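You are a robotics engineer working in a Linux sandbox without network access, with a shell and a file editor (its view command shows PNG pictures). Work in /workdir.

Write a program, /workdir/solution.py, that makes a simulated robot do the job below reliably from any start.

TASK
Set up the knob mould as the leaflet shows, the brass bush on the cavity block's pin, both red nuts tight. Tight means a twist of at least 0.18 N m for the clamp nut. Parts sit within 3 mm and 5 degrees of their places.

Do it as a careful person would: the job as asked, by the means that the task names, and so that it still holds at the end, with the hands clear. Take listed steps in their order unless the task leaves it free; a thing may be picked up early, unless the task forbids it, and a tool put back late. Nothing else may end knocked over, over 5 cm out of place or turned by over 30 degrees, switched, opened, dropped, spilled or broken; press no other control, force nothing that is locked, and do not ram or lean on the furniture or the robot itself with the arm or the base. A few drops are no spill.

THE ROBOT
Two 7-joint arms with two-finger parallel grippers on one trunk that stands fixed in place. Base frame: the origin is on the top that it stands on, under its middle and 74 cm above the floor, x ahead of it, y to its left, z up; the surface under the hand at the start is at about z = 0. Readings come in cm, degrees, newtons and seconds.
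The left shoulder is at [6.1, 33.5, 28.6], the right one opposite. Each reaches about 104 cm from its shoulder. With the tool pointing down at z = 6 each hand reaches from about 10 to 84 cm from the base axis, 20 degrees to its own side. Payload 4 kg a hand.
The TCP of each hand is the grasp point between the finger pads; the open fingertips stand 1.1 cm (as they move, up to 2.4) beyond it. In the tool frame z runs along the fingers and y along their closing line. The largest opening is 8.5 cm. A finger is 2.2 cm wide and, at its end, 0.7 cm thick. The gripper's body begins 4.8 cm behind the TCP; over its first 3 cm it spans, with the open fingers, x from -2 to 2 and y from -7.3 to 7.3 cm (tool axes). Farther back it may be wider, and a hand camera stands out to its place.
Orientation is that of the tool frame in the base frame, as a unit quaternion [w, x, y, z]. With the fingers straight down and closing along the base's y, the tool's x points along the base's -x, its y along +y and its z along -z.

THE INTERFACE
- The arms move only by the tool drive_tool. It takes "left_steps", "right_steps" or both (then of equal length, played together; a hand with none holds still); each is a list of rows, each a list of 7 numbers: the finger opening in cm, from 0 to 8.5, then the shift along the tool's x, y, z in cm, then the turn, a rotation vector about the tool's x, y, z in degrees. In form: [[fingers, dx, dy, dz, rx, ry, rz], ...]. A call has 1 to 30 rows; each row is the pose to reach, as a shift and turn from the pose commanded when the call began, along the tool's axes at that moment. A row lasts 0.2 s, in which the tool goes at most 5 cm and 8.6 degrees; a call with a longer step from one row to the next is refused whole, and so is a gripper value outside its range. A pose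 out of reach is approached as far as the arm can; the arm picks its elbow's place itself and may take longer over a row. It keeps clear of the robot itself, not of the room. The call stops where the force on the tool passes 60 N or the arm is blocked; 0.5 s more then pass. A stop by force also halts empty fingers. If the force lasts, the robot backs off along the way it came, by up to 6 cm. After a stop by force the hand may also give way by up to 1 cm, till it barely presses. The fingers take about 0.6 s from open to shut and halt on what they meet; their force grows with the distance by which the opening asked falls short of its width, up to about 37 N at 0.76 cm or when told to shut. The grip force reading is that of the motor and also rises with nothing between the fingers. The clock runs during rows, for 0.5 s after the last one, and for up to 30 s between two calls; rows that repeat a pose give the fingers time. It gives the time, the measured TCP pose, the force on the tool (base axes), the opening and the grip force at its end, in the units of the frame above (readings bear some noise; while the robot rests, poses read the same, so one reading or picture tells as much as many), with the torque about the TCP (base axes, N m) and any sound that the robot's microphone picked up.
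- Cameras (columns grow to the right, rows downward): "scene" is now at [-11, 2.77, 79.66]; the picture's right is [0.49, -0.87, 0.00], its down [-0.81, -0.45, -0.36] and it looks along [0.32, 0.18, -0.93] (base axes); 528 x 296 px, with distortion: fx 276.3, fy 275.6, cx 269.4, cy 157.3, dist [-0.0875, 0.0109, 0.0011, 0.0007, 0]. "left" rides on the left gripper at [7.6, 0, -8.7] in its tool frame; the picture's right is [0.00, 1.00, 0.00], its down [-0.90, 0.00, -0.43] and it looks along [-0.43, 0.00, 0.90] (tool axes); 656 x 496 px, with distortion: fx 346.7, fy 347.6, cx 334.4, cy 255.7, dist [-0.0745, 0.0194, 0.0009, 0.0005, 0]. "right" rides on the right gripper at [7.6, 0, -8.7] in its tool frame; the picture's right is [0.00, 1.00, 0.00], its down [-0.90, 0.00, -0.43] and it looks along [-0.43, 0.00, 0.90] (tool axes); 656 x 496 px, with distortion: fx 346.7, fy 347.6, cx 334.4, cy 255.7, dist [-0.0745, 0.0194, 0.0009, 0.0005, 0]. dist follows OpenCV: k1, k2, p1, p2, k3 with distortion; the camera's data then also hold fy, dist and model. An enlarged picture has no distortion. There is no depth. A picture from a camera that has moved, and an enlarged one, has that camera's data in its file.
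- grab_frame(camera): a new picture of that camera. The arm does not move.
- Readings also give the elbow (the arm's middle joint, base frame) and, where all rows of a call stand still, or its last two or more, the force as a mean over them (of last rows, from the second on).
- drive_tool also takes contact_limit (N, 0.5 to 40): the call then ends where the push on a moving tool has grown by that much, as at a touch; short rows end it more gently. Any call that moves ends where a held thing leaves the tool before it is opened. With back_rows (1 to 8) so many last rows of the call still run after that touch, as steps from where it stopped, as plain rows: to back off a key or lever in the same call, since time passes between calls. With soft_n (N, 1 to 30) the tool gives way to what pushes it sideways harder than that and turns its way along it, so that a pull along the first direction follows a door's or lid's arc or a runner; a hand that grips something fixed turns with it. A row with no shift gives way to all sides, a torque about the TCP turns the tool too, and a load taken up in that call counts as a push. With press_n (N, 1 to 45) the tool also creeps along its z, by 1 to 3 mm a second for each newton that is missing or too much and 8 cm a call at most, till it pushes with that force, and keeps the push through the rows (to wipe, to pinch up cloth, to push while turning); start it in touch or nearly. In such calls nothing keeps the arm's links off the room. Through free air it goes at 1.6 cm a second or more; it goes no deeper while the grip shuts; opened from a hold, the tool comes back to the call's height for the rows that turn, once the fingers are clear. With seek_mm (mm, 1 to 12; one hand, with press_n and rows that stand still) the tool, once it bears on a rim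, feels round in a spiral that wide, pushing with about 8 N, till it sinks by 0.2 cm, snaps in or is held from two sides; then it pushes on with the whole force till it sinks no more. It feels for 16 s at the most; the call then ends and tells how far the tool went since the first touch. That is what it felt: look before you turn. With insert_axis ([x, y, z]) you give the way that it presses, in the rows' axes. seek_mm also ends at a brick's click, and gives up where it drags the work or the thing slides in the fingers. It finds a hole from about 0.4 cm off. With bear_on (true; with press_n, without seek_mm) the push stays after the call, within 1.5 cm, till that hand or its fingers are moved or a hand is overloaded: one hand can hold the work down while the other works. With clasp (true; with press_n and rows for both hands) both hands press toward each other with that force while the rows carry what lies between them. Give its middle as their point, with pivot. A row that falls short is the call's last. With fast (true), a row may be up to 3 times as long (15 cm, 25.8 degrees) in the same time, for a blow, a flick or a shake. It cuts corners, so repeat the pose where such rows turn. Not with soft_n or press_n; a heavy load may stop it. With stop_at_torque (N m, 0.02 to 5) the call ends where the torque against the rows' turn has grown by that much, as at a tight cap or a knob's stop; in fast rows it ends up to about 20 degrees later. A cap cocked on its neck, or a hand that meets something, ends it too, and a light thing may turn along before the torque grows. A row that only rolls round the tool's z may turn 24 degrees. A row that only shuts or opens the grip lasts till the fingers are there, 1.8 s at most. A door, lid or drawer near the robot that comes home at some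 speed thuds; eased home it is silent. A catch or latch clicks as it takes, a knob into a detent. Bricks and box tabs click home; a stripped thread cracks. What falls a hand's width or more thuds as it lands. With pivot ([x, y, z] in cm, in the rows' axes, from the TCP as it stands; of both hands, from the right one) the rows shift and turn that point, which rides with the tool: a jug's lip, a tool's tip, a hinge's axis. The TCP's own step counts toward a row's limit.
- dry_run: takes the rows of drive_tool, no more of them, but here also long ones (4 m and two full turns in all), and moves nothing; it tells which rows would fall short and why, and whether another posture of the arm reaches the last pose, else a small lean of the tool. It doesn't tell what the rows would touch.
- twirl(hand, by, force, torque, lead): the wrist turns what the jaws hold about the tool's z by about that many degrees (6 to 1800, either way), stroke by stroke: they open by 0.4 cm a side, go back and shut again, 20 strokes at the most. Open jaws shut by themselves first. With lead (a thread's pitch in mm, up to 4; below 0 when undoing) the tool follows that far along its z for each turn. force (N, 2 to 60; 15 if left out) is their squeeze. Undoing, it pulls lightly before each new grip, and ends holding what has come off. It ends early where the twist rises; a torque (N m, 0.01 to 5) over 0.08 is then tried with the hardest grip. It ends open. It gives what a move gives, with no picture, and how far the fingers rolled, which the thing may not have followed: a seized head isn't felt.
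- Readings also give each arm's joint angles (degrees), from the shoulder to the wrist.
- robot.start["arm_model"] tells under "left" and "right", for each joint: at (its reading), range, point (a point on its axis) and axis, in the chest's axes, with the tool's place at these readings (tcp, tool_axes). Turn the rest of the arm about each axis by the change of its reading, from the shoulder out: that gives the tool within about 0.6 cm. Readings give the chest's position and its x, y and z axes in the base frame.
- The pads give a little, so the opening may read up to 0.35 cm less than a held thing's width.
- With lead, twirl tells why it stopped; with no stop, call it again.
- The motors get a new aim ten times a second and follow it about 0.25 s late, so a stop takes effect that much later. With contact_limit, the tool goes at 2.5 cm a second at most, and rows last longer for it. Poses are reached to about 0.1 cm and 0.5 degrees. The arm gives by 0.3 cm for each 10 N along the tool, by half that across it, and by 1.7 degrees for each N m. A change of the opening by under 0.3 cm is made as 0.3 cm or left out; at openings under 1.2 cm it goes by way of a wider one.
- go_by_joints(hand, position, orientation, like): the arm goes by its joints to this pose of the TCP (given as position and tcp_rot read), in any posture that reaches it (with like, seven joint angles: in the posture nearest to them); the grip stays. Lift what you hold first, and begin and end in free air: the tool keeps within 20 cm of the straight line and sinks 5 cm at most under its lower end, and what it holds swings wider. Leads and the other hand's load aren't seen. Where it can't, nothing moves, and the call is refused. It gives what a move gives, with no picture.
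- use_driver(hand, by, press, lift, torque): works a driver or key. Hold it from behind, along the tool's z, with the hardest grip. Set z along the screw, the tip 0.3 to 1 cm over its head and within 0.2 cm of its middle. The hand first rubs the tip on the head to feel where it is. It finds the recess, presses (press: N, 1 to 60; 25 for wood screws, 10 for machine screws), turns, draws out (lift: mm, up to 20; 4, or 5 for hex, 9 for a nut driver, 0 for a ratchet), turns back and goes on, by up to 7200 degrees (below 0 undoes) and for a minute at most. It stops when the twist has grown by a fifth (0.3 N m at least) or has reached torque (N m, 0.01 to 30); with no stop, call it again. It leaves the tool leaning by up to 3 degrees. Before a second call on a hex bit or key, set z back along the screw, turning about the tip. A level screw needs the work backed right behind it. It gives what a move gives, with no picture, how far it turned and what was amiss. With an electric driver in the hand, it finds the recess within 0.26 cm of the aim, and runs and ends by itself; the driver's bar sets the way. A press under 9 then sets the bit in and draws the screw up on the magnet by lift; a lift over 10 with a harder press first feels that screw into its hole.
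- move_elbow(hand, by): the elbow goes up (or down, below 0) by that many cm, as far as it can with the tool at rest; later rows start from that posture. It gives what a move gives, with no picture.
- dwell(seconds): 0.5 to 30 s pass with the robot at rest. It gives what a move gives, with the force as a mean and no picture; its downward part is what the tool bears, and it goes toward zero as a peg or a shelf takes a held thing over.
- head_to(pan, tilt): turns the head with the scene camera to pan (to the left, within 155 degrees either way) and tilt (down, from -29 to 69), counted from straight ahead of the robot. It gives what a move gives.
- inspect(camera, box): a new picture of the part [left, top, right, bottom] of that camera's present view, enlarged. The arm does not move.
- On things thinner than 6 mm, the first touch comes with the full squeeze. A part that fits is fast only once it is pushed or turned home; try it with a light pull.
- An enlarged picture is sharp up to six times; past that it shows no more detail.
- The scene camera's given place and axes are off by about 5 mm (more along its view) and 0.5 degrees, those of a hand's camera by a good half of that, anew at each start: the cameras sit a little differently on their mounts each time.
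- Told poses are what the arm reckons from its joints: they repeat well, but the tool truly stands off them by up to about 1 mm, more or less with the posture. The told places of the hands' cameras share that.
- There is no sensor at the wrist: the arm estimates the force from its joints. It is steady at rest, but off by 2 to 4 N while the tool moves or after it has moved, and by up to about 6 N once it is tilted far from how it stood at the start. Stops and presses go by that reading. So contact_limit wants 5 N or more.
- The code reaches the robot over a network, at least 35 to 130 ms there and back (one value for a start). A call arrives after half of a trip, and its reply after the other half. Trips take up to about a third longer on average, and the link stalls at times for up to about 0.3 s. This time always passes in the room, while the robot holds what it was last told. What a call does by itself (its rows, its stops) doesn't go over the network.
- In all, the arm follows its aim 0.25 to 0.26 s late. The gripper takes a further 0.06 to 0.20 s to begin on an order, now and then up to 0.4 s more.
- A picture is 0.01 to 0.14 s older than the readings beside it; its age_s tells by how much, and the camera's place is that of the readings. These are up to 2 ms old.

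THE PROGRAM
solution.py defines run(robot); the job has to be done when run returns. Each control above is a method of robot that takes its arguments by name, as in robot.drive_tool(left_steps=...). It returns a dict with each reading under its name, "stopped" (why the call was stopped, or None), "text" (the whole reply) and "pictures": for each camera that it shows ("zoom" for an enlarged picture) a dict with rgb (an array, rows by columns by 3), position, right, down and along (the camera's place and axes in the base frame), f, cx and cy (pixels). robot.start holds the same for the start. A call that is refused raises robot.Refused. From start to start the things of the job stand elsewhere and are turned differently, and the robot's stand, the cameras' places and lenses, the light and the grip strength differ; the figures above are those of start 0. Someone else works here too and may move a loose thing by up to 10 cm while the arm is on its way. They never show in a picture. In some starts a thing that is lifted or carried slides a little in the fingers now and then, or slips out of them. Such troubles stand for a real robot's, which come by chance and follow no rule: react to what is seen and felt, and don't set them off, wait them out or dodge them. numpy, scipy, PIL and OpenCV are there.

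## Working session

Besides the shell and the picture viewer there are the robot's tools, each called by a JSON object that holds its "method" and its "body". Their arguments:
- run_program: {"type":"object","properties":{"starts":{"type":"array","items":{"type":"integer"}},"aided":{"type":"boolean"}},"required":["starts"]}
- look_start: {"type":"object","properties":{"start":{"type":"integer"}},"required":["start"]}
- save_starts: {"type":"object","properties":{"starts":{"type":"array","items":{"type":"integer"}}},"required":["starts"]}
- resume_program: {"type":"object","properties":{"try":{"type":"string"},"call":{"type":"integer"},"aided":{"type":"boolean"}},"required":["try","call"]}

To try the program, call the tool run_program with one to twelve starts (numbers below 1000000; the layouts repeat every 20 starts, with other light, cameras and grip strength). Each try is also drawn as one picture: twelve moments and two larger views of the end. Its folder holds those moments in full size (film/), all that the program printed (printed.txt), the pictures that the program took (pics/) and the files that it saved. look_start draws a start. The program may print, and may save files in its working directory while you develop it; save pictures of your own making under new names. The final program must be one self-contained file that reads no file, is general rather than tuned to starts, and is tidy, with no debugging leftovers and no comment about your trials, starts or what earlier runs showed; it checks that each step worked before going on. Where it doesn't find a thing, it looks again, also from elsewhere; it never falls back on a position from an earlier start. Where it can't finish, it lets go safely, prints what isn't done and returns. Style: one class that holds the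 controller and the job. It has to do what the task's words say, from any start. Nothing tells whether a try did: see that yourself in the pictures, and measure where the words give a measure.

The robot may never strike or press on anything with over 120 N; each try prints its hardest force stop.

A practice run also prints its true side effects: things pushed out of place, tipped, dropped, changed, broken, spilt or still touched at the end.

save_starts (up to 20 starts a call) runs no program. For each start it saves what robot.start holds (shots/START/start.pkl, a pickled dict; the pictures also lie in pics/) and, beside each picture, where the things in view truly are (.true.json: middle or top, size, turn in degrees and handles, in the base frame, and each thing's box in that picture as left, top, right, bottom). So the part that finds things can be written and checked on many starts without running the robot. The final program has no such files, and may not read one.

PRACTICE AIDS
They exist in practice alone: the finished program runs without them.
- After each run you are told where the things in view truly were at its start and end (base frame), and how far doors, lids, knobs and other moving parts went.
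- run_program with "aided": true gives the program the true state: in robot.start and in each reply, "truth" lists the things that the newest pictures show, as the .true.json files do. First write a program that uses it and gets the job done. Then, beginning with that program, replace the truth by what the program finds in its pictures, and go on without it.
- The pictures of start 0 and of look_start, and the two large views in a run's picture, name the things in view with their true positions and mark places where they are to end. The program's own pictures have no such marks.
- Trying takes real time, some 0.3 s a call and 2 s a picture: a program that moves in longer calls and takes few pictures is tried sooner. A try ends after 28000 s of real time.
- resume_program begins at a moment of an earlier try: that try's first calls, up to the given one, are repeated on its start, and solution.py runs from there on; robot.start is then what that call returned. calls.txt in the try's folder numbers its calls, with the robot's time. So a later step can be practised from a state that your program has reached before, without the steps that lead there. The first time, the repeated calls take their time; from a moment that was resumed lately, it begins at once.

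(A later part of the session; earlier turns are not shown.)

```bash
cd /workdir; cat dev/job.py
```

```text
from arm import *
# ---------------------------------------------------------------- the job

AREA = (0, 56, -52, 52)
STEPS = [SimpleNamespace(kind=kind, seat=frame([*place, seat]), depth=mouth - seat, caught=caught)
         for kind, place, seat, mouth, caught in (  # the heights of its seat and its mouth, and where it is caught over its seat
             ('guide pin', PIN_HOLES[0], 1.0, PLATE, 0.6), ('guide pin', PIN_HOLES[1], 1.0, PLATE, 0.6),
             ('cavity block', (0, 0), 1.0, PLATE, 0.85), ('brass bush', (0, 0), 2.2, 4.05, 1.2),
             ('upper half', (0, 0), PLATE, 6.8, 1.0), ('sprue bush', (0, 0), 4.2, 5.0, 0.7),
             ('clamp nut', STUDS[0], 5.0, 6.8, 1.25), ('clamp nut', STUDS[1], 5.0, 6.8, 1.25))]
ORDER = STEPS + [STEPS[-2]]  # the first nut is tried again at the end, as the second may have relieved it
NUT_TORQUE = 0.3
NUT_LEAD = 1.25
SAFE_HEIGHT = 9.3
GIVE = 0.045
ELBOW_UP = [-23, 18, 0, 88, 0, 75, 113]
ELBOW_OUT = [-58, 27, -52, 88, 20, 83, 96]
LEANS = ((0, 0), (0, 22), (0, -22), (22, 0), (-22, 0))
TRIES = 20


class MouldSetter:
    """Drives the robot through the leaflet's steps. A step that goes wrong raises RuntimeError and is tried anew."""

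    def __init__(self, robot):
        self.robot = robot
        self.reading = dict(robot.start)
        self.lenses = dict(robot.start['pictures'])
        self.mounts = {hand: inverse(self.pose(hand)) @ camera_pose(self.lenses[hand]) for hand in SIDES}
        self.corrections = {hand: np.eye(4) for hand in SIDES}
        self.calibration = {hand: None for hand in SIDES}
        self.scene_shift = None
        self.opening = {hand: 8.5 for hand in SIDES}
        self.hand = 'right'
        self.load = None
        self.board = None
        self.mould = None
        self.parts = []
        self.placed = []
        self.misses = []
        self.dead_ends = []
        self.search_rolls = itertools.cycle((None, 100, -100))
        self.last_seen = np.array([25.0, 0.0, 0.0])

    # ------------------------------------------------------------ moving

    def pose(self, hand=None):
        hand = hand or self.hand
        w, x, y, z = self.reading[hand + '_tcp_rot']
        return frame(self.reading[hand + '_position'], Rotation.from_quat([x, y, z, w]).as_matrix())

    def width(self):
        return self.reading[self.hand + '_gripper_width']

    def path_through(self, hand, stops):
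        return path(hand, [self.pose(hand)] + stops, -SIDES[hand] * self.reading[hand + '_joint angles'][6])

    def drive(self, rows, **options):
        """Plays rows of a shift and a turn; tells why they were stopped, or None."""
        steps = [[float(value) for value in (self.opening[self.hand], *row)] for row in rows]
        self.reading.update(self.robot.drive_tool(**{self.hand + '_steps': steps}, **options))
        self.check_load()
        return self.reading['stopped']

    def check_load(self):
        """Raises a setback if the load is gone from the fingers."""
        if self.load and (self.width() < 0.6 * self.load.width or 'left the tool' in (self.reading['stopped'] or '')):
            kind, self.last_seen = self.load.kind, self.pose()[:3, 3]
            self.release()
            raise RuntimeError(f'the {kind} has slipped from the fingers')

    def follow(self, poses, **options):
        for first in range(0, len(poses), 20):
            base = inverse(poses[first - 1] if first else self.pose())
            moves = [base @ pose for pose in poses[first:first + 20]]
            if self.drive([(*move[:3, 3], *rotvec(move[:3, :3])) for move in moves], **options):
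                return self.reading['stopped']
        return None

    def move(self, *stops):
        """Goes through free air by these stops, and checks that it got there."""
        for limit in (2.5, 0.25):
            stopped = self.follow(self.path_through(self.hand, list(stops)))
            if stopped:
                raise RuntimeError(f'the {self.hand} arm was stopped: {stopped}')
            miss = apart(self.pose(), stops[-1]) + np.linalg.norm(rotvec(self.pose()[:3, :3].T @ stops[-1][:3, :3])) / 12
            if miss < 0.25:
                return
            if miss > limit:
                raise RuntimeError(f'the {self.hand} arm fell short')
            stops = stops[-1:]

    def feel(self, goal, force, pace=0.3):
        """Goes straight toward the goal till it meets that force; tells whether it did."""
        start = self.pose()
        shares = np.linspace(0, 1, math.ceil(apart(start, goal) / pace) + 2)[1:]
        turn = rotvec(goal[:3, :3] @ start[:3, :3].T)
        return self.follow([frame(start[:3, 3] + share * (goal[:3, 3] - start[:3, 3]), rot(share * turn) @ start[:3, :3])
                            for share in shares], contact_limit=force)

    def press(self, force, **options):
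        """Pushes down the mould's axis with that force, and eases off again."""
        axis = -self.pose()[:3, :3].T @ self.mould.pose[:3, 2]
        self.drive([np.zeros(6)] * 20, press_n=force, insert_axis=axis.tolist(), **options)
        self.ease_off()

    def ease_off(self):
        """Takes up the give of an arm that bears on something."""
        back = 0.12 + GIVE * max(self.reading[self.hand + '_ft_force'][2], 0)
        self.drive([(*(back * self.pose()[2, :3]), 0, 0, 0)] * 2)

    def open_to(self, opening):
        if opening != self.opening[self.hand]:
            self.opening[self.hand] = opening
            self.drive([np.zeros(6)])

    def carried_points(self, hand):
        points = hand_points(round(self.reading[hand + '_gripper_width'], 1))
        if self.load and hand == self.hand:
            return np.vstack([points, apply(self.load.pose, body_points(self.load.kind)[::3])])
        return points

    def raised(self, hand, pose):
        """The pose lifted so that the hand and its load pass over everything on the table."""
        lowest = min(apply(pose, points)[:, 2].min() for points in (self.carried_points(hand), [[0, 0, 2.4]]))
        return shifted(pose, max(0.0, SAFE_HEIGHT - lowest) * UP)

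    def rise(self):
        """Lifts the hand clear of the table: straight up or, where the robot's own body is in the way, slantwise."""
        up = self.raised(self.hand, self.pose())
        try:
            self.move(up)
        except RuntimeError:
            inward = (np.array([32, 10 * SIDES[self.hand], 0]) - up[:3, 3]) * [1, 1, 0]
            self.move(shifted(up, inward * min(1, 6 / np.linalg.norm(inward))))
            self.dead_ends.append((self.hand, up))
            raise

    def route(self, hand, goal, onward=()):
        """Stops that lead clear of everything to the goal, from where the arm can go onward; None if there are none."""
        start = self.pose(hand)
        up, over = self.raised(hand, start), self.raised(hand, goal)
        strip = [frame([np.clip(pose[0, 3], 29, 33), pose[1, 3], max(pose[2, 3], 14.0)], pose[:3, :3]) for pose in (up, over)]
        near = np.linalg.norm(start[:2, 3] - goal[:2, 3]) < 5 and between(start[:3, 0], goal[:3, 0]) < 10
        for stops in [[goal]] * bool(near) + [[up, over, goal], [up, *strip, over, goal]]:
            poses = self.path_through(hand, stops)
            aloft = [pose for pose in poses if min(apart(pose, start), apart(pose, goal)) > 0.5]
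            if all(27 < posture(hand, pose).distance < 68.5 for pose in aloft) and not (
                    aloft and crowding(aloft, self.carried_points(hand)[::2], self.obstacles()) > 25):
                if self.reaches(hand, stops + list(onward)):
                    return stops
        return None

    def reaches(self, hand, stops):
        """Whether the arm can go through these stops, by its own reckoning."""
        poses = self.path_through(hand, stops)
        corners = {int(np.abs(poses - stop).sum((1, 2)).argmin()) for stop in stops}
        base, rows, turn = inverse(self.pose(hand)), [], np.zeros(3)
        for index in sorted(corners.union(range(len(poses) - 1, 0, -math.ceil(len(poses) / 22)))):
            move = base @ poses[index]
            short = rotvec(move[:3, :3])
            turn = min(short, short * (1 - 360 / max(np.linalg.norm(short), 1e-6)), key=lambda way: np.linalg.norm(way - turn))
            rows.append([float(value) for value in (self.opening[hand], *move[:3, 3], *turn)])
        try:
            return 'every row is in reach' in self.robot.dry_run(**{hand + '_steps': rows})['text']
        except self.robot.Refused:
            return False

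    def effort(self, option):
        """A cost for the arm's strain and turn in an option, and for its likeness to what has failed before."""
        last = option.poses[-1]
        cost = max(strain(option.hand, pose) for pose in option.poses + getattr(option, 'later', []))
        cost += between(self.pose(option.hand)[:3, 0], last[:3, 0]) / 200
        cost += 2 * sum(hand == option.hand and apart(last, tool) < 12 for hand, tool in self.dead_ends)
        failed = [miss.tool for miss in self.misses] + [tool for _, tool in self.dead_ends]
        return cost + 2 * sum(apart(last, tool) < 12 and between(last[:3, 0], tool[:3, 0]) < 50 for tool in failed)

    def choose(self, options, obstacles):
        """The cheapest of these options that its arm can carry out, with its stops; None if there is none.

        An option has a hand, a cost, the poses it goes through, and the points that have to stay clear there."""
        queue = [(option.cost + 0.8 * (option.hand != self.hand), index, 0) for index, option in enumerate(options)]
        heapq.heapify(queue)
        asked = collections.Counter()
        while queue:
            cost, index, stage = heapq.heappop(queue)
            option = options[index]
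            if cost == math.inf or asked[option.hand] >= 20:
                continue
            if stage < 2:
                cost += crowding(option.poses, option.points, obstacles) if stage else self.effort(option)
                heapq.heappush(queue, (cost, index, stage + 1))
                continue
            asked[option.hand] += 1
            self.use(option.hand)
            option.stops = self.route(option.hand, option.poses[0], option.poses[1:])
            if option.stops:
                return option
        return None

    def go(self, goal):
        stops = self.route(self.hand, goal)
        if not stops:
            self.dead_ends.append((self.hand, goal))
            raise RuntimeError(f'no way is clear for the {self.hand} arm')
        self.move(*stops)

    def set_elbow(self, joints):
        if np.abs(np.subtract(self.reading[self.hand + '_joint angles'], joints)).max() > 20:
            self.reading.update(self.robot.go_by_joints(hand=self.hand, position=self.reading[self.hand + '_position'],
                                                        orientation=self.reading[self.hand + '_tcp_rot'], like=joints))

    def park(self):
        """Takes the hand aside, out of the head's view and the other arm's way."""
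        side = SIDES[self.hand]
        rest = frame([43, 49 * side, 16 if self.load else 34], pointing_down(-90 * side))
        if apart(self.pose(), rest) > 1:
            self.rise()
            here = self.pose()
            aloft = frame([np.clip(here[0, 3], 29, 36), here[1, 3], max(here[2, 3], rest[2, 3] - 4)], here[:3, :3])
            self.move(*(self.board is not None and self.route(self.hand, rest) or [aloft, rest]))
        if not self.load:
            self.set_elbow(ELBOW_UP)

    def use(self, hand):
        if hand != self.hand:
            self.park()
            self.set_elbow(ELBOW_OUT)
            self.hand = hand
            self.park()

    # ------------------------------------------------------------ what is known of the table

    def bodies(self, but=None):
        """The loose parts, the bolster and the parts on it as (kind, pose)."""
        bodies = [(part.kind, part.pose) for part in self.parts if part is not but]
        if self.mould and not self.mould.held:
            bodies += [('bolster', self.mould.pose)] * (self.mould is not but)
            closed = self.mould is but and but.kind == 'closed mould'
            bodies += [(step.kind, self.mould.pose @ step.seat) for step in self.placed
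                       if step is not but and not (closed and step.kind in BLOCKS)]
        return bodies

    def things(self, but=None):
        return [(pose, SHAPES[kind].solids) for kind, pose in self.bodies(but)]

    def floors(self, but=None):
        return [('board', self.board)] + [(kind, pose) for kind, pose in self.bodies(but) if kind in BLOCKS]

    def furniture(self):
        leaflet = self.board @ frame([16.3, 0, 0], rot([0, 35, 0]))
        return [(self.board, FIXTURES), (np.eye(4), TRUNK + [rod(5.0, 0, 70)]), (leaflet, [box(5, 36, 0, 34, 5)])]

    def obstacles(self, but=None):
        surfaces = [(np.eye(4), [box(200, 200, -20, -0.25)]), (self.board, [box(14.0, 33.0, -20, BOARD_TOP - 0.25)])]
        return self.things(but) + self.furniture() + surfaces

    def may_be(self, kind, pose):
        """Whether a loose part may be there: on the table before the leaflet, not in its seat, and no known mistake."""
        middle = middle_of(kind, pose)
        ahead, aside, _ = apply(inverse(self.board), middle)
        seats = [middle_of(kind, self.mould.pose @ step.seat) for step in self.placed if step.kind == kind]
        misses = [miss for miss in self.misses if miss.kind == kind and np.linalg.norm((miss.place - middle)[:2]) < 1.5]
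        return (-38 < ahead < 16.3 and abs(aside) < 56 and len(misses) < 2
                and all(np.linalg.norm(seat - middle) > 1.2 for seat in seats))

    def knows_of(self, kind):
        return any(thing and thing.kind == kind and self.may_be(kind, thing.pose) for thing in self.parts + [self.mould])

    def mould_kind(self):
        return self.mould.kind if self.mould else 'bolster'

    # ------------------------------------------------------------ looking

    def window(self, camera, pose, points):
        """The box of the camera's picture that holds these points."""
        lens = self.lenses[camera]
        local = apply(inverse(pose), points)
        flat = np.clip(local[:, :2] / np.maximum(local[:, 2:], 1.0), -1.2, 1.2)
        at = flat * (1 + lens['dist'][0] * (flat ** 2).sum(1, keepdims=True)) * lens['f'] + [lens['cx'], lens['cy']]
        limit = np.array(lens['rgb'].shape[1::-1]) - 1
        return np.clip(at.min(0), 0, limit - 40), np.clip(at.max(0), 40, limit)

    def enlarged(self, camera, low, high):
        self.reading.update(self.robot.inspect(camera=camera, box=[int(value) for value in (*low, *high)]))
        self.check_load()
        return self.reading['pictures']['zoom']

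    def look(self, kind, pose, margin):
        """An enlarged view from the hand of a part at this pose and of that margin round it."""
        camera = self.pose() @ self.mounts[self.hand]
        points = apply(pose, body_points(kind))
        points = np.vstack([points + sign * margin * camera[:3, axis] for sign in (-1, 1) for axis in (0, 1)])
< truncated lines 294-547 >
...e()) @ plan.part
        self.load = SimpleNamespace(kind=thing.kind, pose=shifted(pose, [0, -middle_of(thing.kind, pose)[1], 0]),
                                    width=plan.width, opening=round(min(plan.width + 1.2, 8.5), 1), slid=0.0,
                                    axis=plan.part[:3, 2],
                                    upright=max(between(self.pose()[:3, 2], -UP), tilt(plan.part)) < 5)
        self.mould.held = thing is self.mould
        self.parts = [part for part in self.parts if part is not thing]
        self.rise()
        self.see_load()

    def release(self):
        opening, self.load, self.mould.held = self.load.opening, None, False
        self.open_to(opening)

    def stands_firm(self, pose, slant=1.5):
        """Whether the bolster at this pose lies level, with all its feet on the board."""
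        return tilt(pose) < slant and ground(apply(pose, FEET), [('board', self.board)]).min() > 0

    def suits(self, pose):
        """Whether the mould can be set up at this pose: it stands firm, and both hands can turn over it."""
        studs = apply(pose, [(*stud, 0) for stud in STUDS])
        return self.stands_firm(pose) and (np.abs(studs[:, :2] - [30, 0]) < [11.5, 21]).all()

    def put_down(self):
        """Sets the load on a free spot of the board, upright if the hand can do that."""
        self.rise()
        kind, held = self.load.kind, self.load.pose
        up = held[:3, 2] if between(held[:3, 2], -UP) < 56 else np.cross(held[:3, 2], np.cross(-UP, held[:3, 2]))
        axes = rot(swing(self.pose()[:3, :3] @ up, UP)) @ self.pose()[:3, :3]
        others = self.things() + self.furniture()
        points = hand_points(self.load.opening)
        options = []
        for x, y in itertools.product(np.arange(-10, 10.1, 2), np.arange(-28, 28.1, 2)):
            spot = apply(self.board, [x, y, BOARD_TOP])
            for turn in range(0, 360, 30):
                pose = resting(kind, rot(turn * UP) @ axes @ held[:3, :3], spot, BOARD_TOP)
                body = apply(pose, body_points(kind)[::7])
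                room = min(distances(body, *other).min() for other in others)
                if room < 1.0 and kind not in BLOCKS:
                    break
                if room > 1.0 and (self.suits(pose) if self.mould.held else ground(body, [('board', self.board)]).min() > 0):
                    tool = pose @ inverse(held)
                    cost = max(5 - room, 0) + sum(np.linalg.norm(spot - at) for at in (self.pose()[:3, 3], [29, 0, 0])) / 12
                    if tilt(pose) > 5:  # a part that has to lie points sideways, and another way than before
                        cost += 4 * abs(pose[0, 2]) + 6 * (between(pose[:3, 2], self.load.axis) < 50)
                    options.append(SimpleNamespace(hand=self.hand, cost=cost, part=pose, points=points,
                                                   poses=[self.raised(self.hand, tool), shifted(tool, 2.5 * UP), shifted(tool, 0.4 * UP)]))
        option = self.choose(options, self.obstacles())
        if not option:
            raise RuntimeError(f'there is no room to put the {kind} down')
        self.last_seen = middle_of(kind, option.part)
        self.move(*option.stops, option.poses[1])
        self.see_load()
        pose = self.pose() @ self.load.pose
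        turn = swing(pose[:3, 2], UP) if tilt(option.part) < 1 else np.zeros(3)
        pose = resting(kind, rot(turn) @ pose[:3, :3], middle_of(kind, option.part), BOARD_TOP)
        self.move(shifted(pose, 0.8 * UP) @ inverse(self.load.pose))
        self.feel(shifted(pose, -0.8 * UP) @ inverse(self.load.pose), 6 + 8 * (kind in BLOCKS), 0.15)
        self.ease_off()
        if self.mould.held:
            self.mould.pose, self.mould.exact = pose, False
        else:
            self.parts.append(SimpleNamespace(kind=kind, pose=pose, score=1.0))
        self.release()
        self.rise()

    # ------------------------------------------------------------ the steps

    def see_mould(self, hands):
        """Measures the mould with one of the hands."""
        aside = (0, 9) if self.load and self.load.kind in BLOCKS else (0, 0)
        self.viewpoint(apply(self.mould.pose, PLATE * UP), hands, aside)
        if self.calibration[self.hand] != 'exact':
            self.calibrate()
        else:
            self.see(self.mould)
            self.mould.exact = True

    def ready_bolster(self):
        """The leaflet's first step: the bolster lies flat."""
        if not (self.load or self.knows_of(self.mould_kind())):
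            self.search(self.mould_kind())
        for _ in range(3):
            if self.mould.held:
                self.put_down()
            if not self.mould.exact:
                self.see_mould([self.hand] if self.load else list(SIDES))
            if self.suits(self.mould.pose):
                return
            if self.load:
                self.put_down()
            self.pick(self.mould, self.board[:3, 3])
        raise RuntimeError('the bolster does not lie flat')

    def tool_at(self, step, height, spin=None):
        """The tool's pose that holds the load at that height over its seat, with the least turn or at that spin."""
        held = self.load.pose
        if spin is None:
            spin = rotvec((inverse(self.mould.pose) @ self.pose() @ held)[:3, :3])
            axes = rot(swing(rot(spin)[:, 2], UP)) @ rot(spin)
            spin = round(heading(axes[:, 0]) / 180) * 180 if step.kind in BLOCKS else heading(axes[:, 0])
        return self.mould.pose @ step.seat @ frame(height * UP, rot(spin * UP)) @ inverse(held)

    def height_of_load(self, step):
        return (inverse(self.mould.pose @ step.seat) @ self.pose() @ self.load.pose)[2, 3]

    def lower(self, step, force):
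        """Lowers the load into its seat, feeling for it where it bears on the rim; tells whether it went in straight."""
        fingers, mould = hand_points(self.load.width), self.things()
        deepest = next((height + 0.05 for height in np.arange(step.depth, -0.5, -0.05) if any(
            distances(apply(self.tool_at(step, height), fingers), *thing).min() < 0.08 for thing in mould)), -0.5)
        self.move(self.tool_at(step, step.depth + 0.4))
        touched = self.feel(self.tool_at(step, deepest), 10, 0.25)
        height = self.height_of_load(step)
        self.log('in', step.kind, round(height, 2), self.reading[self.hand + '_ft_force'], round(deepest, 2), bool(touched))
        free = not touched and height < min(deepest + 0.15, step.depth - 0.45)
        if (height < step.caught - 0.25 or free) and step.kind != 'sprue bush':
            self.ease_off()
            return True
        self.press(10 if step.kind in ('cavity block', 'clamp nut') else force, seek_mm=3)
        self.log('seek', step.kind, round(self.height_of_load(step), 2), self.reading[self.hand + '_ft_force'])
        if step.kind != 'guide pin':
            self.see_load(touched=True)
        return self.height_of_load(step) < step.caught and tilt(self.pose() @ self.load.pose) < 7

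    def insert(self, step):
        """Brings the load to its seat and lets go; tells whether that was possible as it is held."""
        if between(self.load.pose[:3, 2], -UP) > 56:
            return False
        self.last_seen = self.mould.pose[:3, 3]
        if step.kind in BLOCKS:
            self.see_mould([self.hand])
        points = hand_points(self.load.opening)
        options = []
        for spin in range(0, 360, 180 if step.kind in BLOCKS else 15):
            poses = [self.tool_at(step, height, spin) for height in (step.depth + 0.7, step.depth / 2 + 0.3, 0.5)]
            options.append(SimpleNamespace(hand=self.hand, cost=0, poses=[self.raised(self.hand, poses[0])] + poses, points=points))
        option = self.choose(options, self.obstacles())
        if not option:
            return False
        self.move(*option.stops)
        for attempt in range(3):
            if step.kind not in BLOCKS:
                self.see(self.mould)
            self.see_load(touched=attempt > 0)
            self.move(self.tool_at(step, step.depth + 0.7))
            self.see_load()
            if self.load.slid > 0.3 and not self.load.upright and step.kind not in BLOCKS:
                return False
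            if self.lower(step, 28 + 8 * attempt):
                break
            self.rise()
        else:
            return False
        self.release()
        self.placed.append(step)
        self.rise()
        return True

    def is_placed(self, step):
        return any(step is other for other in self.placed)

    def height_in_seat(self, step):
        """Looks how far the step's part stands proud of its seat; if it isn't there, notes that and gives None."""
        centre = apply(self.mould.pose, step.seat[:3, 3])
        self.use(min(SIDES, key=lambda hand: strain_over(hand, centre) + 2 * (hand != self.hand)))
        if self.calibration[self.hand] != 'exact':
            self.calibrate()
        for roll in (None, 80, -80):
            if roll is not None or np.linalg.norm((self.pose()[:3, 3] - centre)[:2]) > 3 or self.pose()[2, 2] > -0.95:
                self.viewpoint(centre, [self.hand], roll=roll)
            self.open_to(max(self.opening[self.hand], 6.0))
            view = self.see(self.mould)
            view.screens += self.things(but=step)
            pose, score = find_in_seat(step.kind, view, self.mould.pose @ step.seat, step.depth + 0.3)
            local = inverse(self.mould.pose @ step.seat) @ pose
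            self.log('seat', step, pose, score, view, local)
            if score > 0.45 and np.linalg.norm(local[:2, 3]) < 0.25 and tilt(local) < 5:
                return local[2, 3]
        self.placed = [other for other in self.placed if other is not step]
        return None

    def over_seat(self, step, height, opening):
        """Takes the hand along the seat's axis till its fingertips are that high over the seat."""
        options = []
        for spin in range(0, 360, 15):
            tool = self.mould.pose @ step.seat @ frame((height + fingertip(opening)) * UP, pointing_down(spin))
            options.append(SimpleNamespace(hand=self.hand, cost=0, poses=[self.raised(self.hand, tool), tool], points=hand_points(opening)))
        option = self.choose(options, self.furniture() + [(self.mould.pose, STUD_RODS)])
        if not option:
            raise RuntimeError(f'the hand cannot get at the {step.kind}')
        self.open_to(opening)
        self.move(*option.stops)
        if self.feel(option.poses[-1], 8) and apart(self.pose(), option.poses[-1]) > 0.6:
            raise RuntimeError(f'something is in the way at the {step.kind}')

    def press_home(self, step, proud):
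        """Presses on the part with the fingertips."""
        self.over_seat(step, proud + size(step.kind)[1] + 0.4, 1.25 if step.kind == 'brass bush' else 0.0)
        self.feel(shifted(self.pose(), -0.9 * UP), 8, 0.15)
        self.press(45)
        self.open_to(2.6)
        self.rise()

    def tighten(self, step, proud):
        """Runs the nut down its stud; tells whether the twist has risen to the torque asked for."""
        width, height = GRIPS[step.kind]
        self.over_seat(step, proud + height + fingertip(width) - fingertip(4.0) + 0.05, 4.0)
        for _ in range(5):
            self.reading.update(self.robot.twirl(hand=self.hand, by=1440, force=15, torque=NUT_TORQUE, lead=NUT_LEAD))
            self.log('twirl', self.reading['text'])
            tight = 'rose to the torque' in self.reading['text']
            tips = (inverse(self.mould.pose @ step.seat) @ self.pose())[2, 3] - fingertip(width)
            if tight or tips < 0.2:
                break
        self.open_to(4.4)
        self.rise()
        return tight

    def secure(self, step):
        """Sees to it that the placed part is home: the sprue bush pressed in, a nut tight."""
        fast = step.kind not in ('sprue bush', 'clamp nut')
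        for attempt in range(5):
            proud = self.height_in_seat(step)
            if proud is None:
                raise RuntimeError(f'the {step.kind} is not in its seat')
            if fast and proud < (0.15 if attempt == 0 else 0.24):
                return
            if step.kind == 'clamp nut':
                fast = self.tighten(step, proud)
            else:
                self.press_home(step, proud)
                fast = True
        raise RuntimeError(f'the {step.kind} does not go home')

    def fit(self, step, retry):
        """Carries out one step of the leaflet, from wherever an earlier try of it has left off."""
        self.ready_bolster()
        regrasps = itertools.count()
        if retry and not self.load and not self.is_placed(step):
            self.placed.append(step)
            self.height_in_seat(step)
        while not self.is_placed(step):
            if not self.load:
                self.parts = [part for part in self.parts if self.may_be(part.kind, part.pose)]
                if not self.knows_of(step.kind):
                    self.search(step.kind)
                part = max((part for part in self.parts if part.kind == step.kind), key=lambda part: part.score)
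                self.pick(part, (self.mould.pose @ step.seat)[:3, 3])
            if not self.insert(step):
                self.put_down()
                if next(regrasps) > 2:
                    raise RuntimeError(f'the {step.kind} does not go in')
        self.secure(step)
        if step.kind == 'upper half':
            self.mould.kind = 'closed mould'

    def let_down(self):
        """Lowers the load where it is, till it bears on something, and lets go."""
        self.feel(shifted(self.pose(), -(lowest(self.load.kind, self.pose() @ self.load.pose) + 0.5) * UP), 10)
        self.release()

    def finish(self):
        """Puts down what is still held and takes the hands away."""
        for action in (lambda: self.load and self.put_down(), lambda: self.load and self.let_down(), self.park):
            try:
                action()
            except (RuntimeError, self.robot.Refused) as trouble:
                print(f'While clearing away: {trouble}.')

    def run(self):
        for number, step in enumerate(ORDER):
            for attempt in range(TRIES):
                try:
                    if attempt or not number:
                        self.survey()
                    self.fit(step, attempt > 0)
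                    print(f'The {step.kind} is in place.')
                    break
                except (RuntimeError, self.robot.Refused) as trouble:
                    print(f'Setback: {trouble}.')
            else:
                self.finish()
                print('Not done: ' + ', '.join(left.kind for left in STEPS[number:] or [step]) + '.')
                return
        self.finish()
        print('The mould is set up.')

    def log(self, *values):
        pass


def run(robot):
    MouldSetter(robot).run()
```

```bash
cd /workdir; sed -n 286,552p dev/job.py
```

```text
        self.check_load()
        return self.reading['pictures']['zoom']

    def look(self, kind, pose, margin):
        """An enlarged view from the hand of a part at this pose and of that margin round it."""
        camera = self.pose() @ self.mounts[self.hand]
        points = apply(pose, body_points(kind))
        points = np.vstack([points + sign * margin * camera[:3, axis] for sign in (-1, 1) for axis in (0, 1)])
        picture = self.enlarged(self.hand, *self.window(self.hand, camera, points))
        view = make_view(picture['rgb'], picture['f'], (picture['cx'], picture['cy']),
                         camera_pose(picture) @ self.corrections[self.hand])
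        view = reduced(view, 60 / scale_at(view, middle_of(kind, pose)))
        view.screens = [(self.pose(), finger_solids(self.width()))]
        return view

    def survey(self):
        """Finds the board, the mould and the loose parts from the head, with both arms aside."""
        self.park()
        if self.board is None:
            self.use('left' if self.hand == 'right' else 'right')
        self.robot.head_to(pan=0, tilt=66)
        self.lenses['scene'] = self.robot.grab_frame(camera='scene')['pictures']['scene']
        corners = [[x, y, 0] for x in AREA[:2] for y in (0.85 * AREA[2], 0.85 * AREA[3])]
        cuts = np.linspace(*self.window('scene', camera_pose(self.lenses['scene']), corners), 4)
        view = plan_view([self.enlarged('scene', (cuts[i, 0], cuts[j, 1]), (cuts[i + 1, 0], cuts[j + 1, 1]))
                          for i in range(3) for j in range(3)], AREA, 14)
        board = find_board(view, AREA)
        if support('board', view, board) < 0.4:
            raise RuntimeError('the board is not in view')
        if self.scene_shift is not None:
            shift = (self.board[:3, 3] - board[:3, 3]) if apart(self.board, board) < 2 else self.scene_shift
            view.pose, board = shifted(view.pose, shift), shifted(board, shift)
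        self.board = board
        view.screens = [(np.eye(4), TRUNK)]
        self.parts = []
        self.take_stock(view, AREA)

    def take_stock(self, view, area, thorough=False):
        """Adds what a plan view shows to what is known. If thorough, it also looks on top of the big parts."""
        covers = [(self.board, FIXTURES + [LABEL, box(20, 60, 0, 0, 36.3)]), (np.eye(4), TRUNK)]
        if not thorough or not self.knows_of(self.mould_kind()):
            for found in find_parts(view, area, {self.mould_kind(): 1}, [('board', self.board)], covers, self.may_be):
                self.note_mould(found.pose)
        covers += [(pose, STUD_RODS if thorough and kind == 'bolster' else SHAPES[kind].solids)
                   for kind, pose in self.bodies() if not (thorough and kind == 'upper half')]
        wanted = collections.Counter(step.kind for step in STEPS[len(self.placed):])
        wanted.subtract(part.kind for part in self.parts + [self.load] if part)
        wanted = {kind: wanted[kind] for kind in USUAL_SUPPORT if wanted[kind] > 0}
        self.parts += find_parts(view, area, wanted, self.floors(), covers, self.may_be, thorough)

    def note_mould(self, pose):
        """Takes a rough pose of the mould, unless it only bears out the exact one."""
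        if self.mould is None:
            self.mould = SimpleNamespace(kind='bolster', pose=pose, exact=False, held=False)
        if not self.mould.held:
            if pose[:3, 0] @ self.mould.pose[:3, 0] < 0:
                pose = pose @ frame(axes=rot(180 * UP))
            if apart(pose, self.mould.pose) > 0.6 or between(pose[:3, 0], self.mould.pose[:3, 0]) > 2.5:
                self.mould.pose, self.mould.exact = pose, False

    def viewpoint(self, place, hands, aside=(0, 0), roll=None, height=0.0):
        """Takes one of the hands to where its camera sees the place; aside is the place's offset in the tool's axes."""
        options = []
        for hand, azimuth, lean in itertools.product(hands, range(0, 360, 15), LEANS):
            axes = pointing_down(azimuth) @ rot([*lean, 0])
            tool = frame(place - axes @ [*aside, 0], axes)
            tool = tool @ frame((self.raised(hand, tool)[2, 3] - tool[2, 3] + height) / axes[2, 2] * UP)
            turn = 0 if roll is None else abs(wrap(azimuth - posture(hand, tool).bearing - roll)) / 20
            options.append(SimpleNamespace(hand=hand, cost=3 * any(lean) + turn, poses=[tool], points=self.carried_points(hand)))
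        option = self.choose(options, self.furniture())
        if not option:
            raise RuntimeError('no hand can look there')
        if not self.load:
            self.open_to(max(self.opening[self.hand], 6.0))
        self.move(*option.stops)

    def missed(self, thing):
        self.misses.append(SimpleNamespace(kind=thing.kind, place=middle_of(thing.kind, thing.pose), tool=self.pose()))
        return RuntimeError(f'the {thing.kind} is not where it was seen')

    def level_fit(self, thing, view, pose, score):
        """Betters the pose and score of a mould that lies flat on the board; leaves those of other things."""
        if thing is self.mould and self.calibration[self.hand] == 'exact' and self.stands_firm(pose):
            level = frame([*pose[:2, 3], BOARD_TOP], rot(heading(pose[:3, 0]) * UP))
            pose = refine(thing.kind, view, level, [0.3, 0.3, 0.01, 0.03, 0.03, 2])
            score = support(thing.kind, view, pose) / USUAL_SUPPORT[thing.kind]
        return pose, score

    def see(self, thing):
        """Measures the mould or a loose part with the hand's camera; gives the view."""
        view = self.look(thing.kind, thing.pose, 1.5 if thing.kind in BLOCKS else 2.5)
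        fingers = view.screens
        view.screens = fingers + self.things(but=thing)
        if self.load:
            view.screens.append((self.pose() @ self.load.pose, SHAPES[self.load.kind].solids))
        pose, score = self.level_fit(thing, view, thing.pose, 0.0)
        floors = [('board', self.board)] if thing is self.mould else self.floors(but=thing)
        for depth_error in (0,) if self.calibration[self.hand] else (0, 1, -1):
            if score < 0.8:
                moved = SimpleNamespace(**{**vars(view), 'pose': view.pose @ frame(depth_error * UP)})
                found, share = recognise(thing.kind, moved, thing.pose, 2.0, floors, thorough=True)
                if share > score:
                    pose, score = self.level_fit(thing, view, view.pose @ inverse(moved.pose) @ found, share)
        self.log('see', thing, pose, score, view)
        if score < (0.55 if thing is self.mould else 0.64):
            raise self.missed(thing)
        if tilt(pose) < 3 and thing.kind not in BLOCKS:
            pose = displaced(thing.kind, pose, [0, 0, 0, *swing(pose[:3, 2], UP)])
        thing.pose, view.screens = pose, fingers
        return view

    def see_load(self, touched=False):
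        """Measures how the part lies between the fingers. A heavy part, or one that has touched, may have swung."""
        kind = self.load.kind
        view = self.look(kind, self.pose() @ self.load.pose, 1.2)
        view.pose = inverse(self.pose()) @ view.pose
        view.screens = [(inverse(self.pose()) @ pose, solids) for pose, solids in view.screens + self.things()]
        pose, score = find_in_hand(kind, view, self.load.pose, touched or kind in BLOCKS)
        self.log('load', self.load, pose, score, view)
        if score > 0.3:
            self.load.slid = max(self.load.slid, apart(pose, self.load.pose))
            self.load.pose = pose

    def calibrate(self):
        """Finds how the hand's camera truly sits on its mount, from views of the mould from all round."""
        self.calibration[self.hand] = None
        rough, sightings = self.mould.pose, []
        rolls = [-135, -45, 45, 135][::1 if SIDES[self.hand] * self.reading[self.hand + '_joint angles'][6] > 0 else -1]
        for roll, aside in zip(rolls, ((0, 3.5), (0, -3.5), (2.5, 0), (-2.5, 0))):
            self.viewpoint(apply(self.mould.pose, PLATE * UP), [self.hand], aside, roll, 1.5)
            view = self.see(self.mould)
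            sightings.append((view.pose, refine(self.mould.kind, view, self.mould.pose, [1, 1, 1, 3, 3, 3], (0.2, 0.12, 0.07, 0.04))))
        last = sightings[-1][1]
        firm, under = self.stands_firm(last, 2.5), ground(apply(last, FEET), [('board', self.board)])
        correction, pose, error = solve_mount(sightings, under.max() if tilt(last) < 2.5 else under.min(), firm)
        self.log('cal', firm, np.r_[correction[:3, 3], rotvec(correction[:3, :3])].round(2), round(error, 3))
        if error > 0.06:
            raise RuntimeError('the views of the bolster disagree')
        self.corrections[self.hand] = self.corrections[self.hand] @ correction
        self.calibration[self.hand] = 'exact' if firm else 'rough'
        self.mould.pose, self.mould.exact = pose, True
        if self.scene_shift is None and apart(rough, pose) < 2:
            self.scene_shift = (middle_of('bolster', pose) - middle_of('bolster', rough)) * [1, 1, 0]
            self.board = shifted(self.board, self.scene_shift)
            for part in self.parts:
                part.pose = shifted(part.pose, self.scene_shift)

    def is_there(self, part):
        """Whether a closer look bears out the part."""
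        try:
            self.viewpoint(middle_of(part.kind, part.pose), list(SIDES))
            self.see(part)
        except RuntimeError:
            return False
        return True

    def search(self, kind):
        """Looks over the table with the hands' cameras for a part that the head doesn't see."""
        spots = [apply(self.board, [x, y, 0]) for x in (-27, -10, 7) for y in range(-45, 46, 18)]
        spots.sort(key=lambda spot: np.linalg.norm(spot - self.last_seen))
        roll = next(self.search_rolls)
        for spot in [self.last_seen] + ([self.mould.pose[:3, 3]] if self.mould else []) + spots:
            try:
                self.viewpoint(spot * [1, 1, 0], list(SIDES), roll=roll, height=6.0)
            except RuntimeError:
                continue
            area = (spot[0] - 12, spot[0] + 12, spot[1] - 12, spot[1] + 12)
            corners = [[x, y, 0] for x in area[:2] for y in area[2:]]
            picture = self.enlarged(self.hand, *self.window(self.hand, self.pose() @ self.mounts[self.hand], corners))
            view = plan_view([picture], area, 14)
            view.pose = camera_pose(picture) @ self.corrections[self.hand] @ inverse(camera_pose(picture)) @ view.pose
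            view.screens = [(self.pose(), finger_solids(self.width())), (np.eye(4), TRUNK)]
            self.take_stock(view, area, thorough=True)
            self.log('search', spot.round(), [(p.kind, middle_of(p.kind, p.pose).round(1), round(tilt(p.pose)), round(p.score, 2)) for p in self.parts if p.kind == kind])
            self.parts = [part for part in self.parts if part.kind != kind or self.is_there(part)]
            if self.knows_of(kind):
                return
        self.misses.clear()
        raise RuntimeError(f'the {kind} is nowhere to be seen')

    # ------------------------------------------------------------ picking up and putting down

    def plan_grasp(self, thing, goal):
        """The best way to grasp the thing, rather with a hand that also reaches the goal."""
        top = apply(thing.pose, body_points(thing.kind))[:, 2].max()
        onward = {hand: strain_over(hand, goal) for hand in SIDES}
        options = []
        for cost, width, tool, pose in grasps(thing.kind, thing.pose, self.floors(but=thing)):
            back = (top + 1.0 - apply(tool, [[-1.1, 0, 2.4], [1.1, 0, 2.4]])[:, 2].min()) / -tool[2, 2]
            approach = [tool @ frame(-share * back * UP) for share in (1, 0.6, 0.3, 0)]
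            for hand, (extra, spare) in itertools.product(SIDES, ((0, 1.6), (0.7, 0.8), (3, 0.5))):
                opening = round(min(width + spare, 8.5), 1)
                options.append(SimpleNamespace(hand=hand, cost=cost + extra + onward[hand], poses=approach, part=pose,
                                               width=width, opening=opening, points=hand_points(opening),
                                               later=[shifted(tool, (SAFE_HEIGHT - 1) * UP)]))
        return self.choose(options, self.obstacles())

    def pushes(self, thing):
        """The ways to shove the thing to where the fingers get round it, as (cost, bearing, the fingertips' track)."""
        kind, floors, obstacles = thing.kind, self.floors(but=thing), self.obstacles(but=thing)
        body = apply(thing.pose, body_points(kind)[::5])
        usual = sorted(grasps(kind, thing.pose, floors), key=lambda grasp: grasp[0])[:12]
        first = heading(thing.pose[:3, 2 if tilt(thing.pose) > 45 else 0])
        for bearing, length in itertools.product(first + np.arange(0, 360, 90 if kind in BLOCKS else 30), (3, 5, 8, 12)):
            way = rot(bearing * UP)[:, 0]
            sweep = body + np.outer(np.linspace(0, length, 12), way)[:, None]
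            room = np.min([distances(sweep, *obstacle).min(1) for obstacle in obstacles], axis=0)
            line = apply(thing.pose, SHAPES[kind].solids[0].middle) - np.outer(np.arange(0, 10, 0.1), way)
            track = line[distances(line, thing.pose, SHAPES[kind].solids) < 2.0][-1] + np.outer(np.linspace(0, length + 1, 6), way)
            track[:, 2] = max(line[0, 2] - 0.6, ground(track[:, None] + 1.4 * np.r_[np.eye(3), -np.eye(3)], floors).max() + 0.3)
            if usual and room.min() > min(room[0], 0.2) - 0.3 and track[0, 2] < body[:, 2].max() - 0.5:
                yield length / 2 + min(crowding([shifted(tool, length * way)], hand_points(min(width + 1.2, 8.5)), obstacles)
                                       for _, width, tool, _ in usual), bearing, track

    def push_clear(self, thing):
        """Shoves a thing that cannot be grasped where it is with the shut fingers, if there is a way."""
        options = []
        for (cost, bearing, track), hand, spin, lean in itertools.product(self.pushes(thing), SIDES, range(0, 360, 90), LEANS):
            axes = pointing_down(bearing + spin) @ rot([*lean, 0])
            poses = [frame(tips + 0.3 * any(lean) * UP - fingertip(0) * axes[:, 2], axes) for tips in track]
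            cost += 2 * any(lean) + crowding(poses[:1], hand_points(0.0), [(thing.pose, SHAPES[thing.kind].solids)])
            options.append(SimpleNamespace(hand=hand, cost=cost, poses=[self.raised(hand, poses[0])] + poses, points=hand_points(0.0)))
        option = self.choose(options, self.obstacles(but=thing))
        if option:
            self.mould.exact &= thing is not self.mould
            self.open_to(0.0)
            self.move(*option.stops)
            if not self.feel(option.poses[1], 8):
                self.feel(option.poses[-1], 25)
            self.follow(self.path_through(self.hand, [option.poses[1]]))
            self.rise()

    def pick(self, thing, goal):
        """Grasps the mould or a loose part that is to go to the goal, and lifts it."""
        self.last_seen = middle_of(thing.kind, thing.pose)
        plan = self.plan_grasp(thing, goal)
        for looks in range(6):
            if not plan:
                self.push_clear(thing)
                raise RuntimeError(f'the fingers have no room at the {thing.kind}')
            standoff = plan.poses[0]
            if self.calibration[self.hand] not in ('exact', 'rough' if thing is self.mould else 'exact'):
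                self.calibrate()
            elif looks > 1 and apart(self.pose(), standoff) < 0.5 and between(self.pose()[:3, 0], standoff[:3, 0]) < 5:
                break
            self.open_to(plan.opening)
            self.go(standoff if looks else self.raised(self.hand, standoff))
            self.see(thing)
            plan = self.plan_grasp(thing, goal)
        else:
            raise RuntimeError(f'the {thing.kind} looks different each time')
        self.open_to(plan.opening)
        self.move(plan.poses[0])
        if self.feel(plan.poses[-1], 8) and apart(self.pose(), plan.poses[-1]) > 0.3:
            self.follow(self.path_through(self.hand, [plan.poses[0]]))
            raise self.missed(thing)
        self.open_to(0.0)
        self.log('grip', thing.kind, self.width(), round(between(self.pose()[:3, 2], -UP)))
        if abs(self.width() - plan.width) > 0.3:
            self.open_to(plan.opening)
            raise self.missed(thing)
        pose = inverse(self.pose()) @ plan.part
        self.load = SimpleNamespace(kind=thing.kind, pose=shifted(pose, [0, -middle_of(thing.kind, pose)[1], 0]),
                                    width=plan.width, opening=round(min(plan.width + 1.2, 8.5), 1), slid=0.0,
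                                    axis=plan.part[:3, 2],
                                    upright=max(between(self.pose()[:3, 2], -UP), tilt(plan.part)) < 5)
        self.mould.held = thing is self.mould
```

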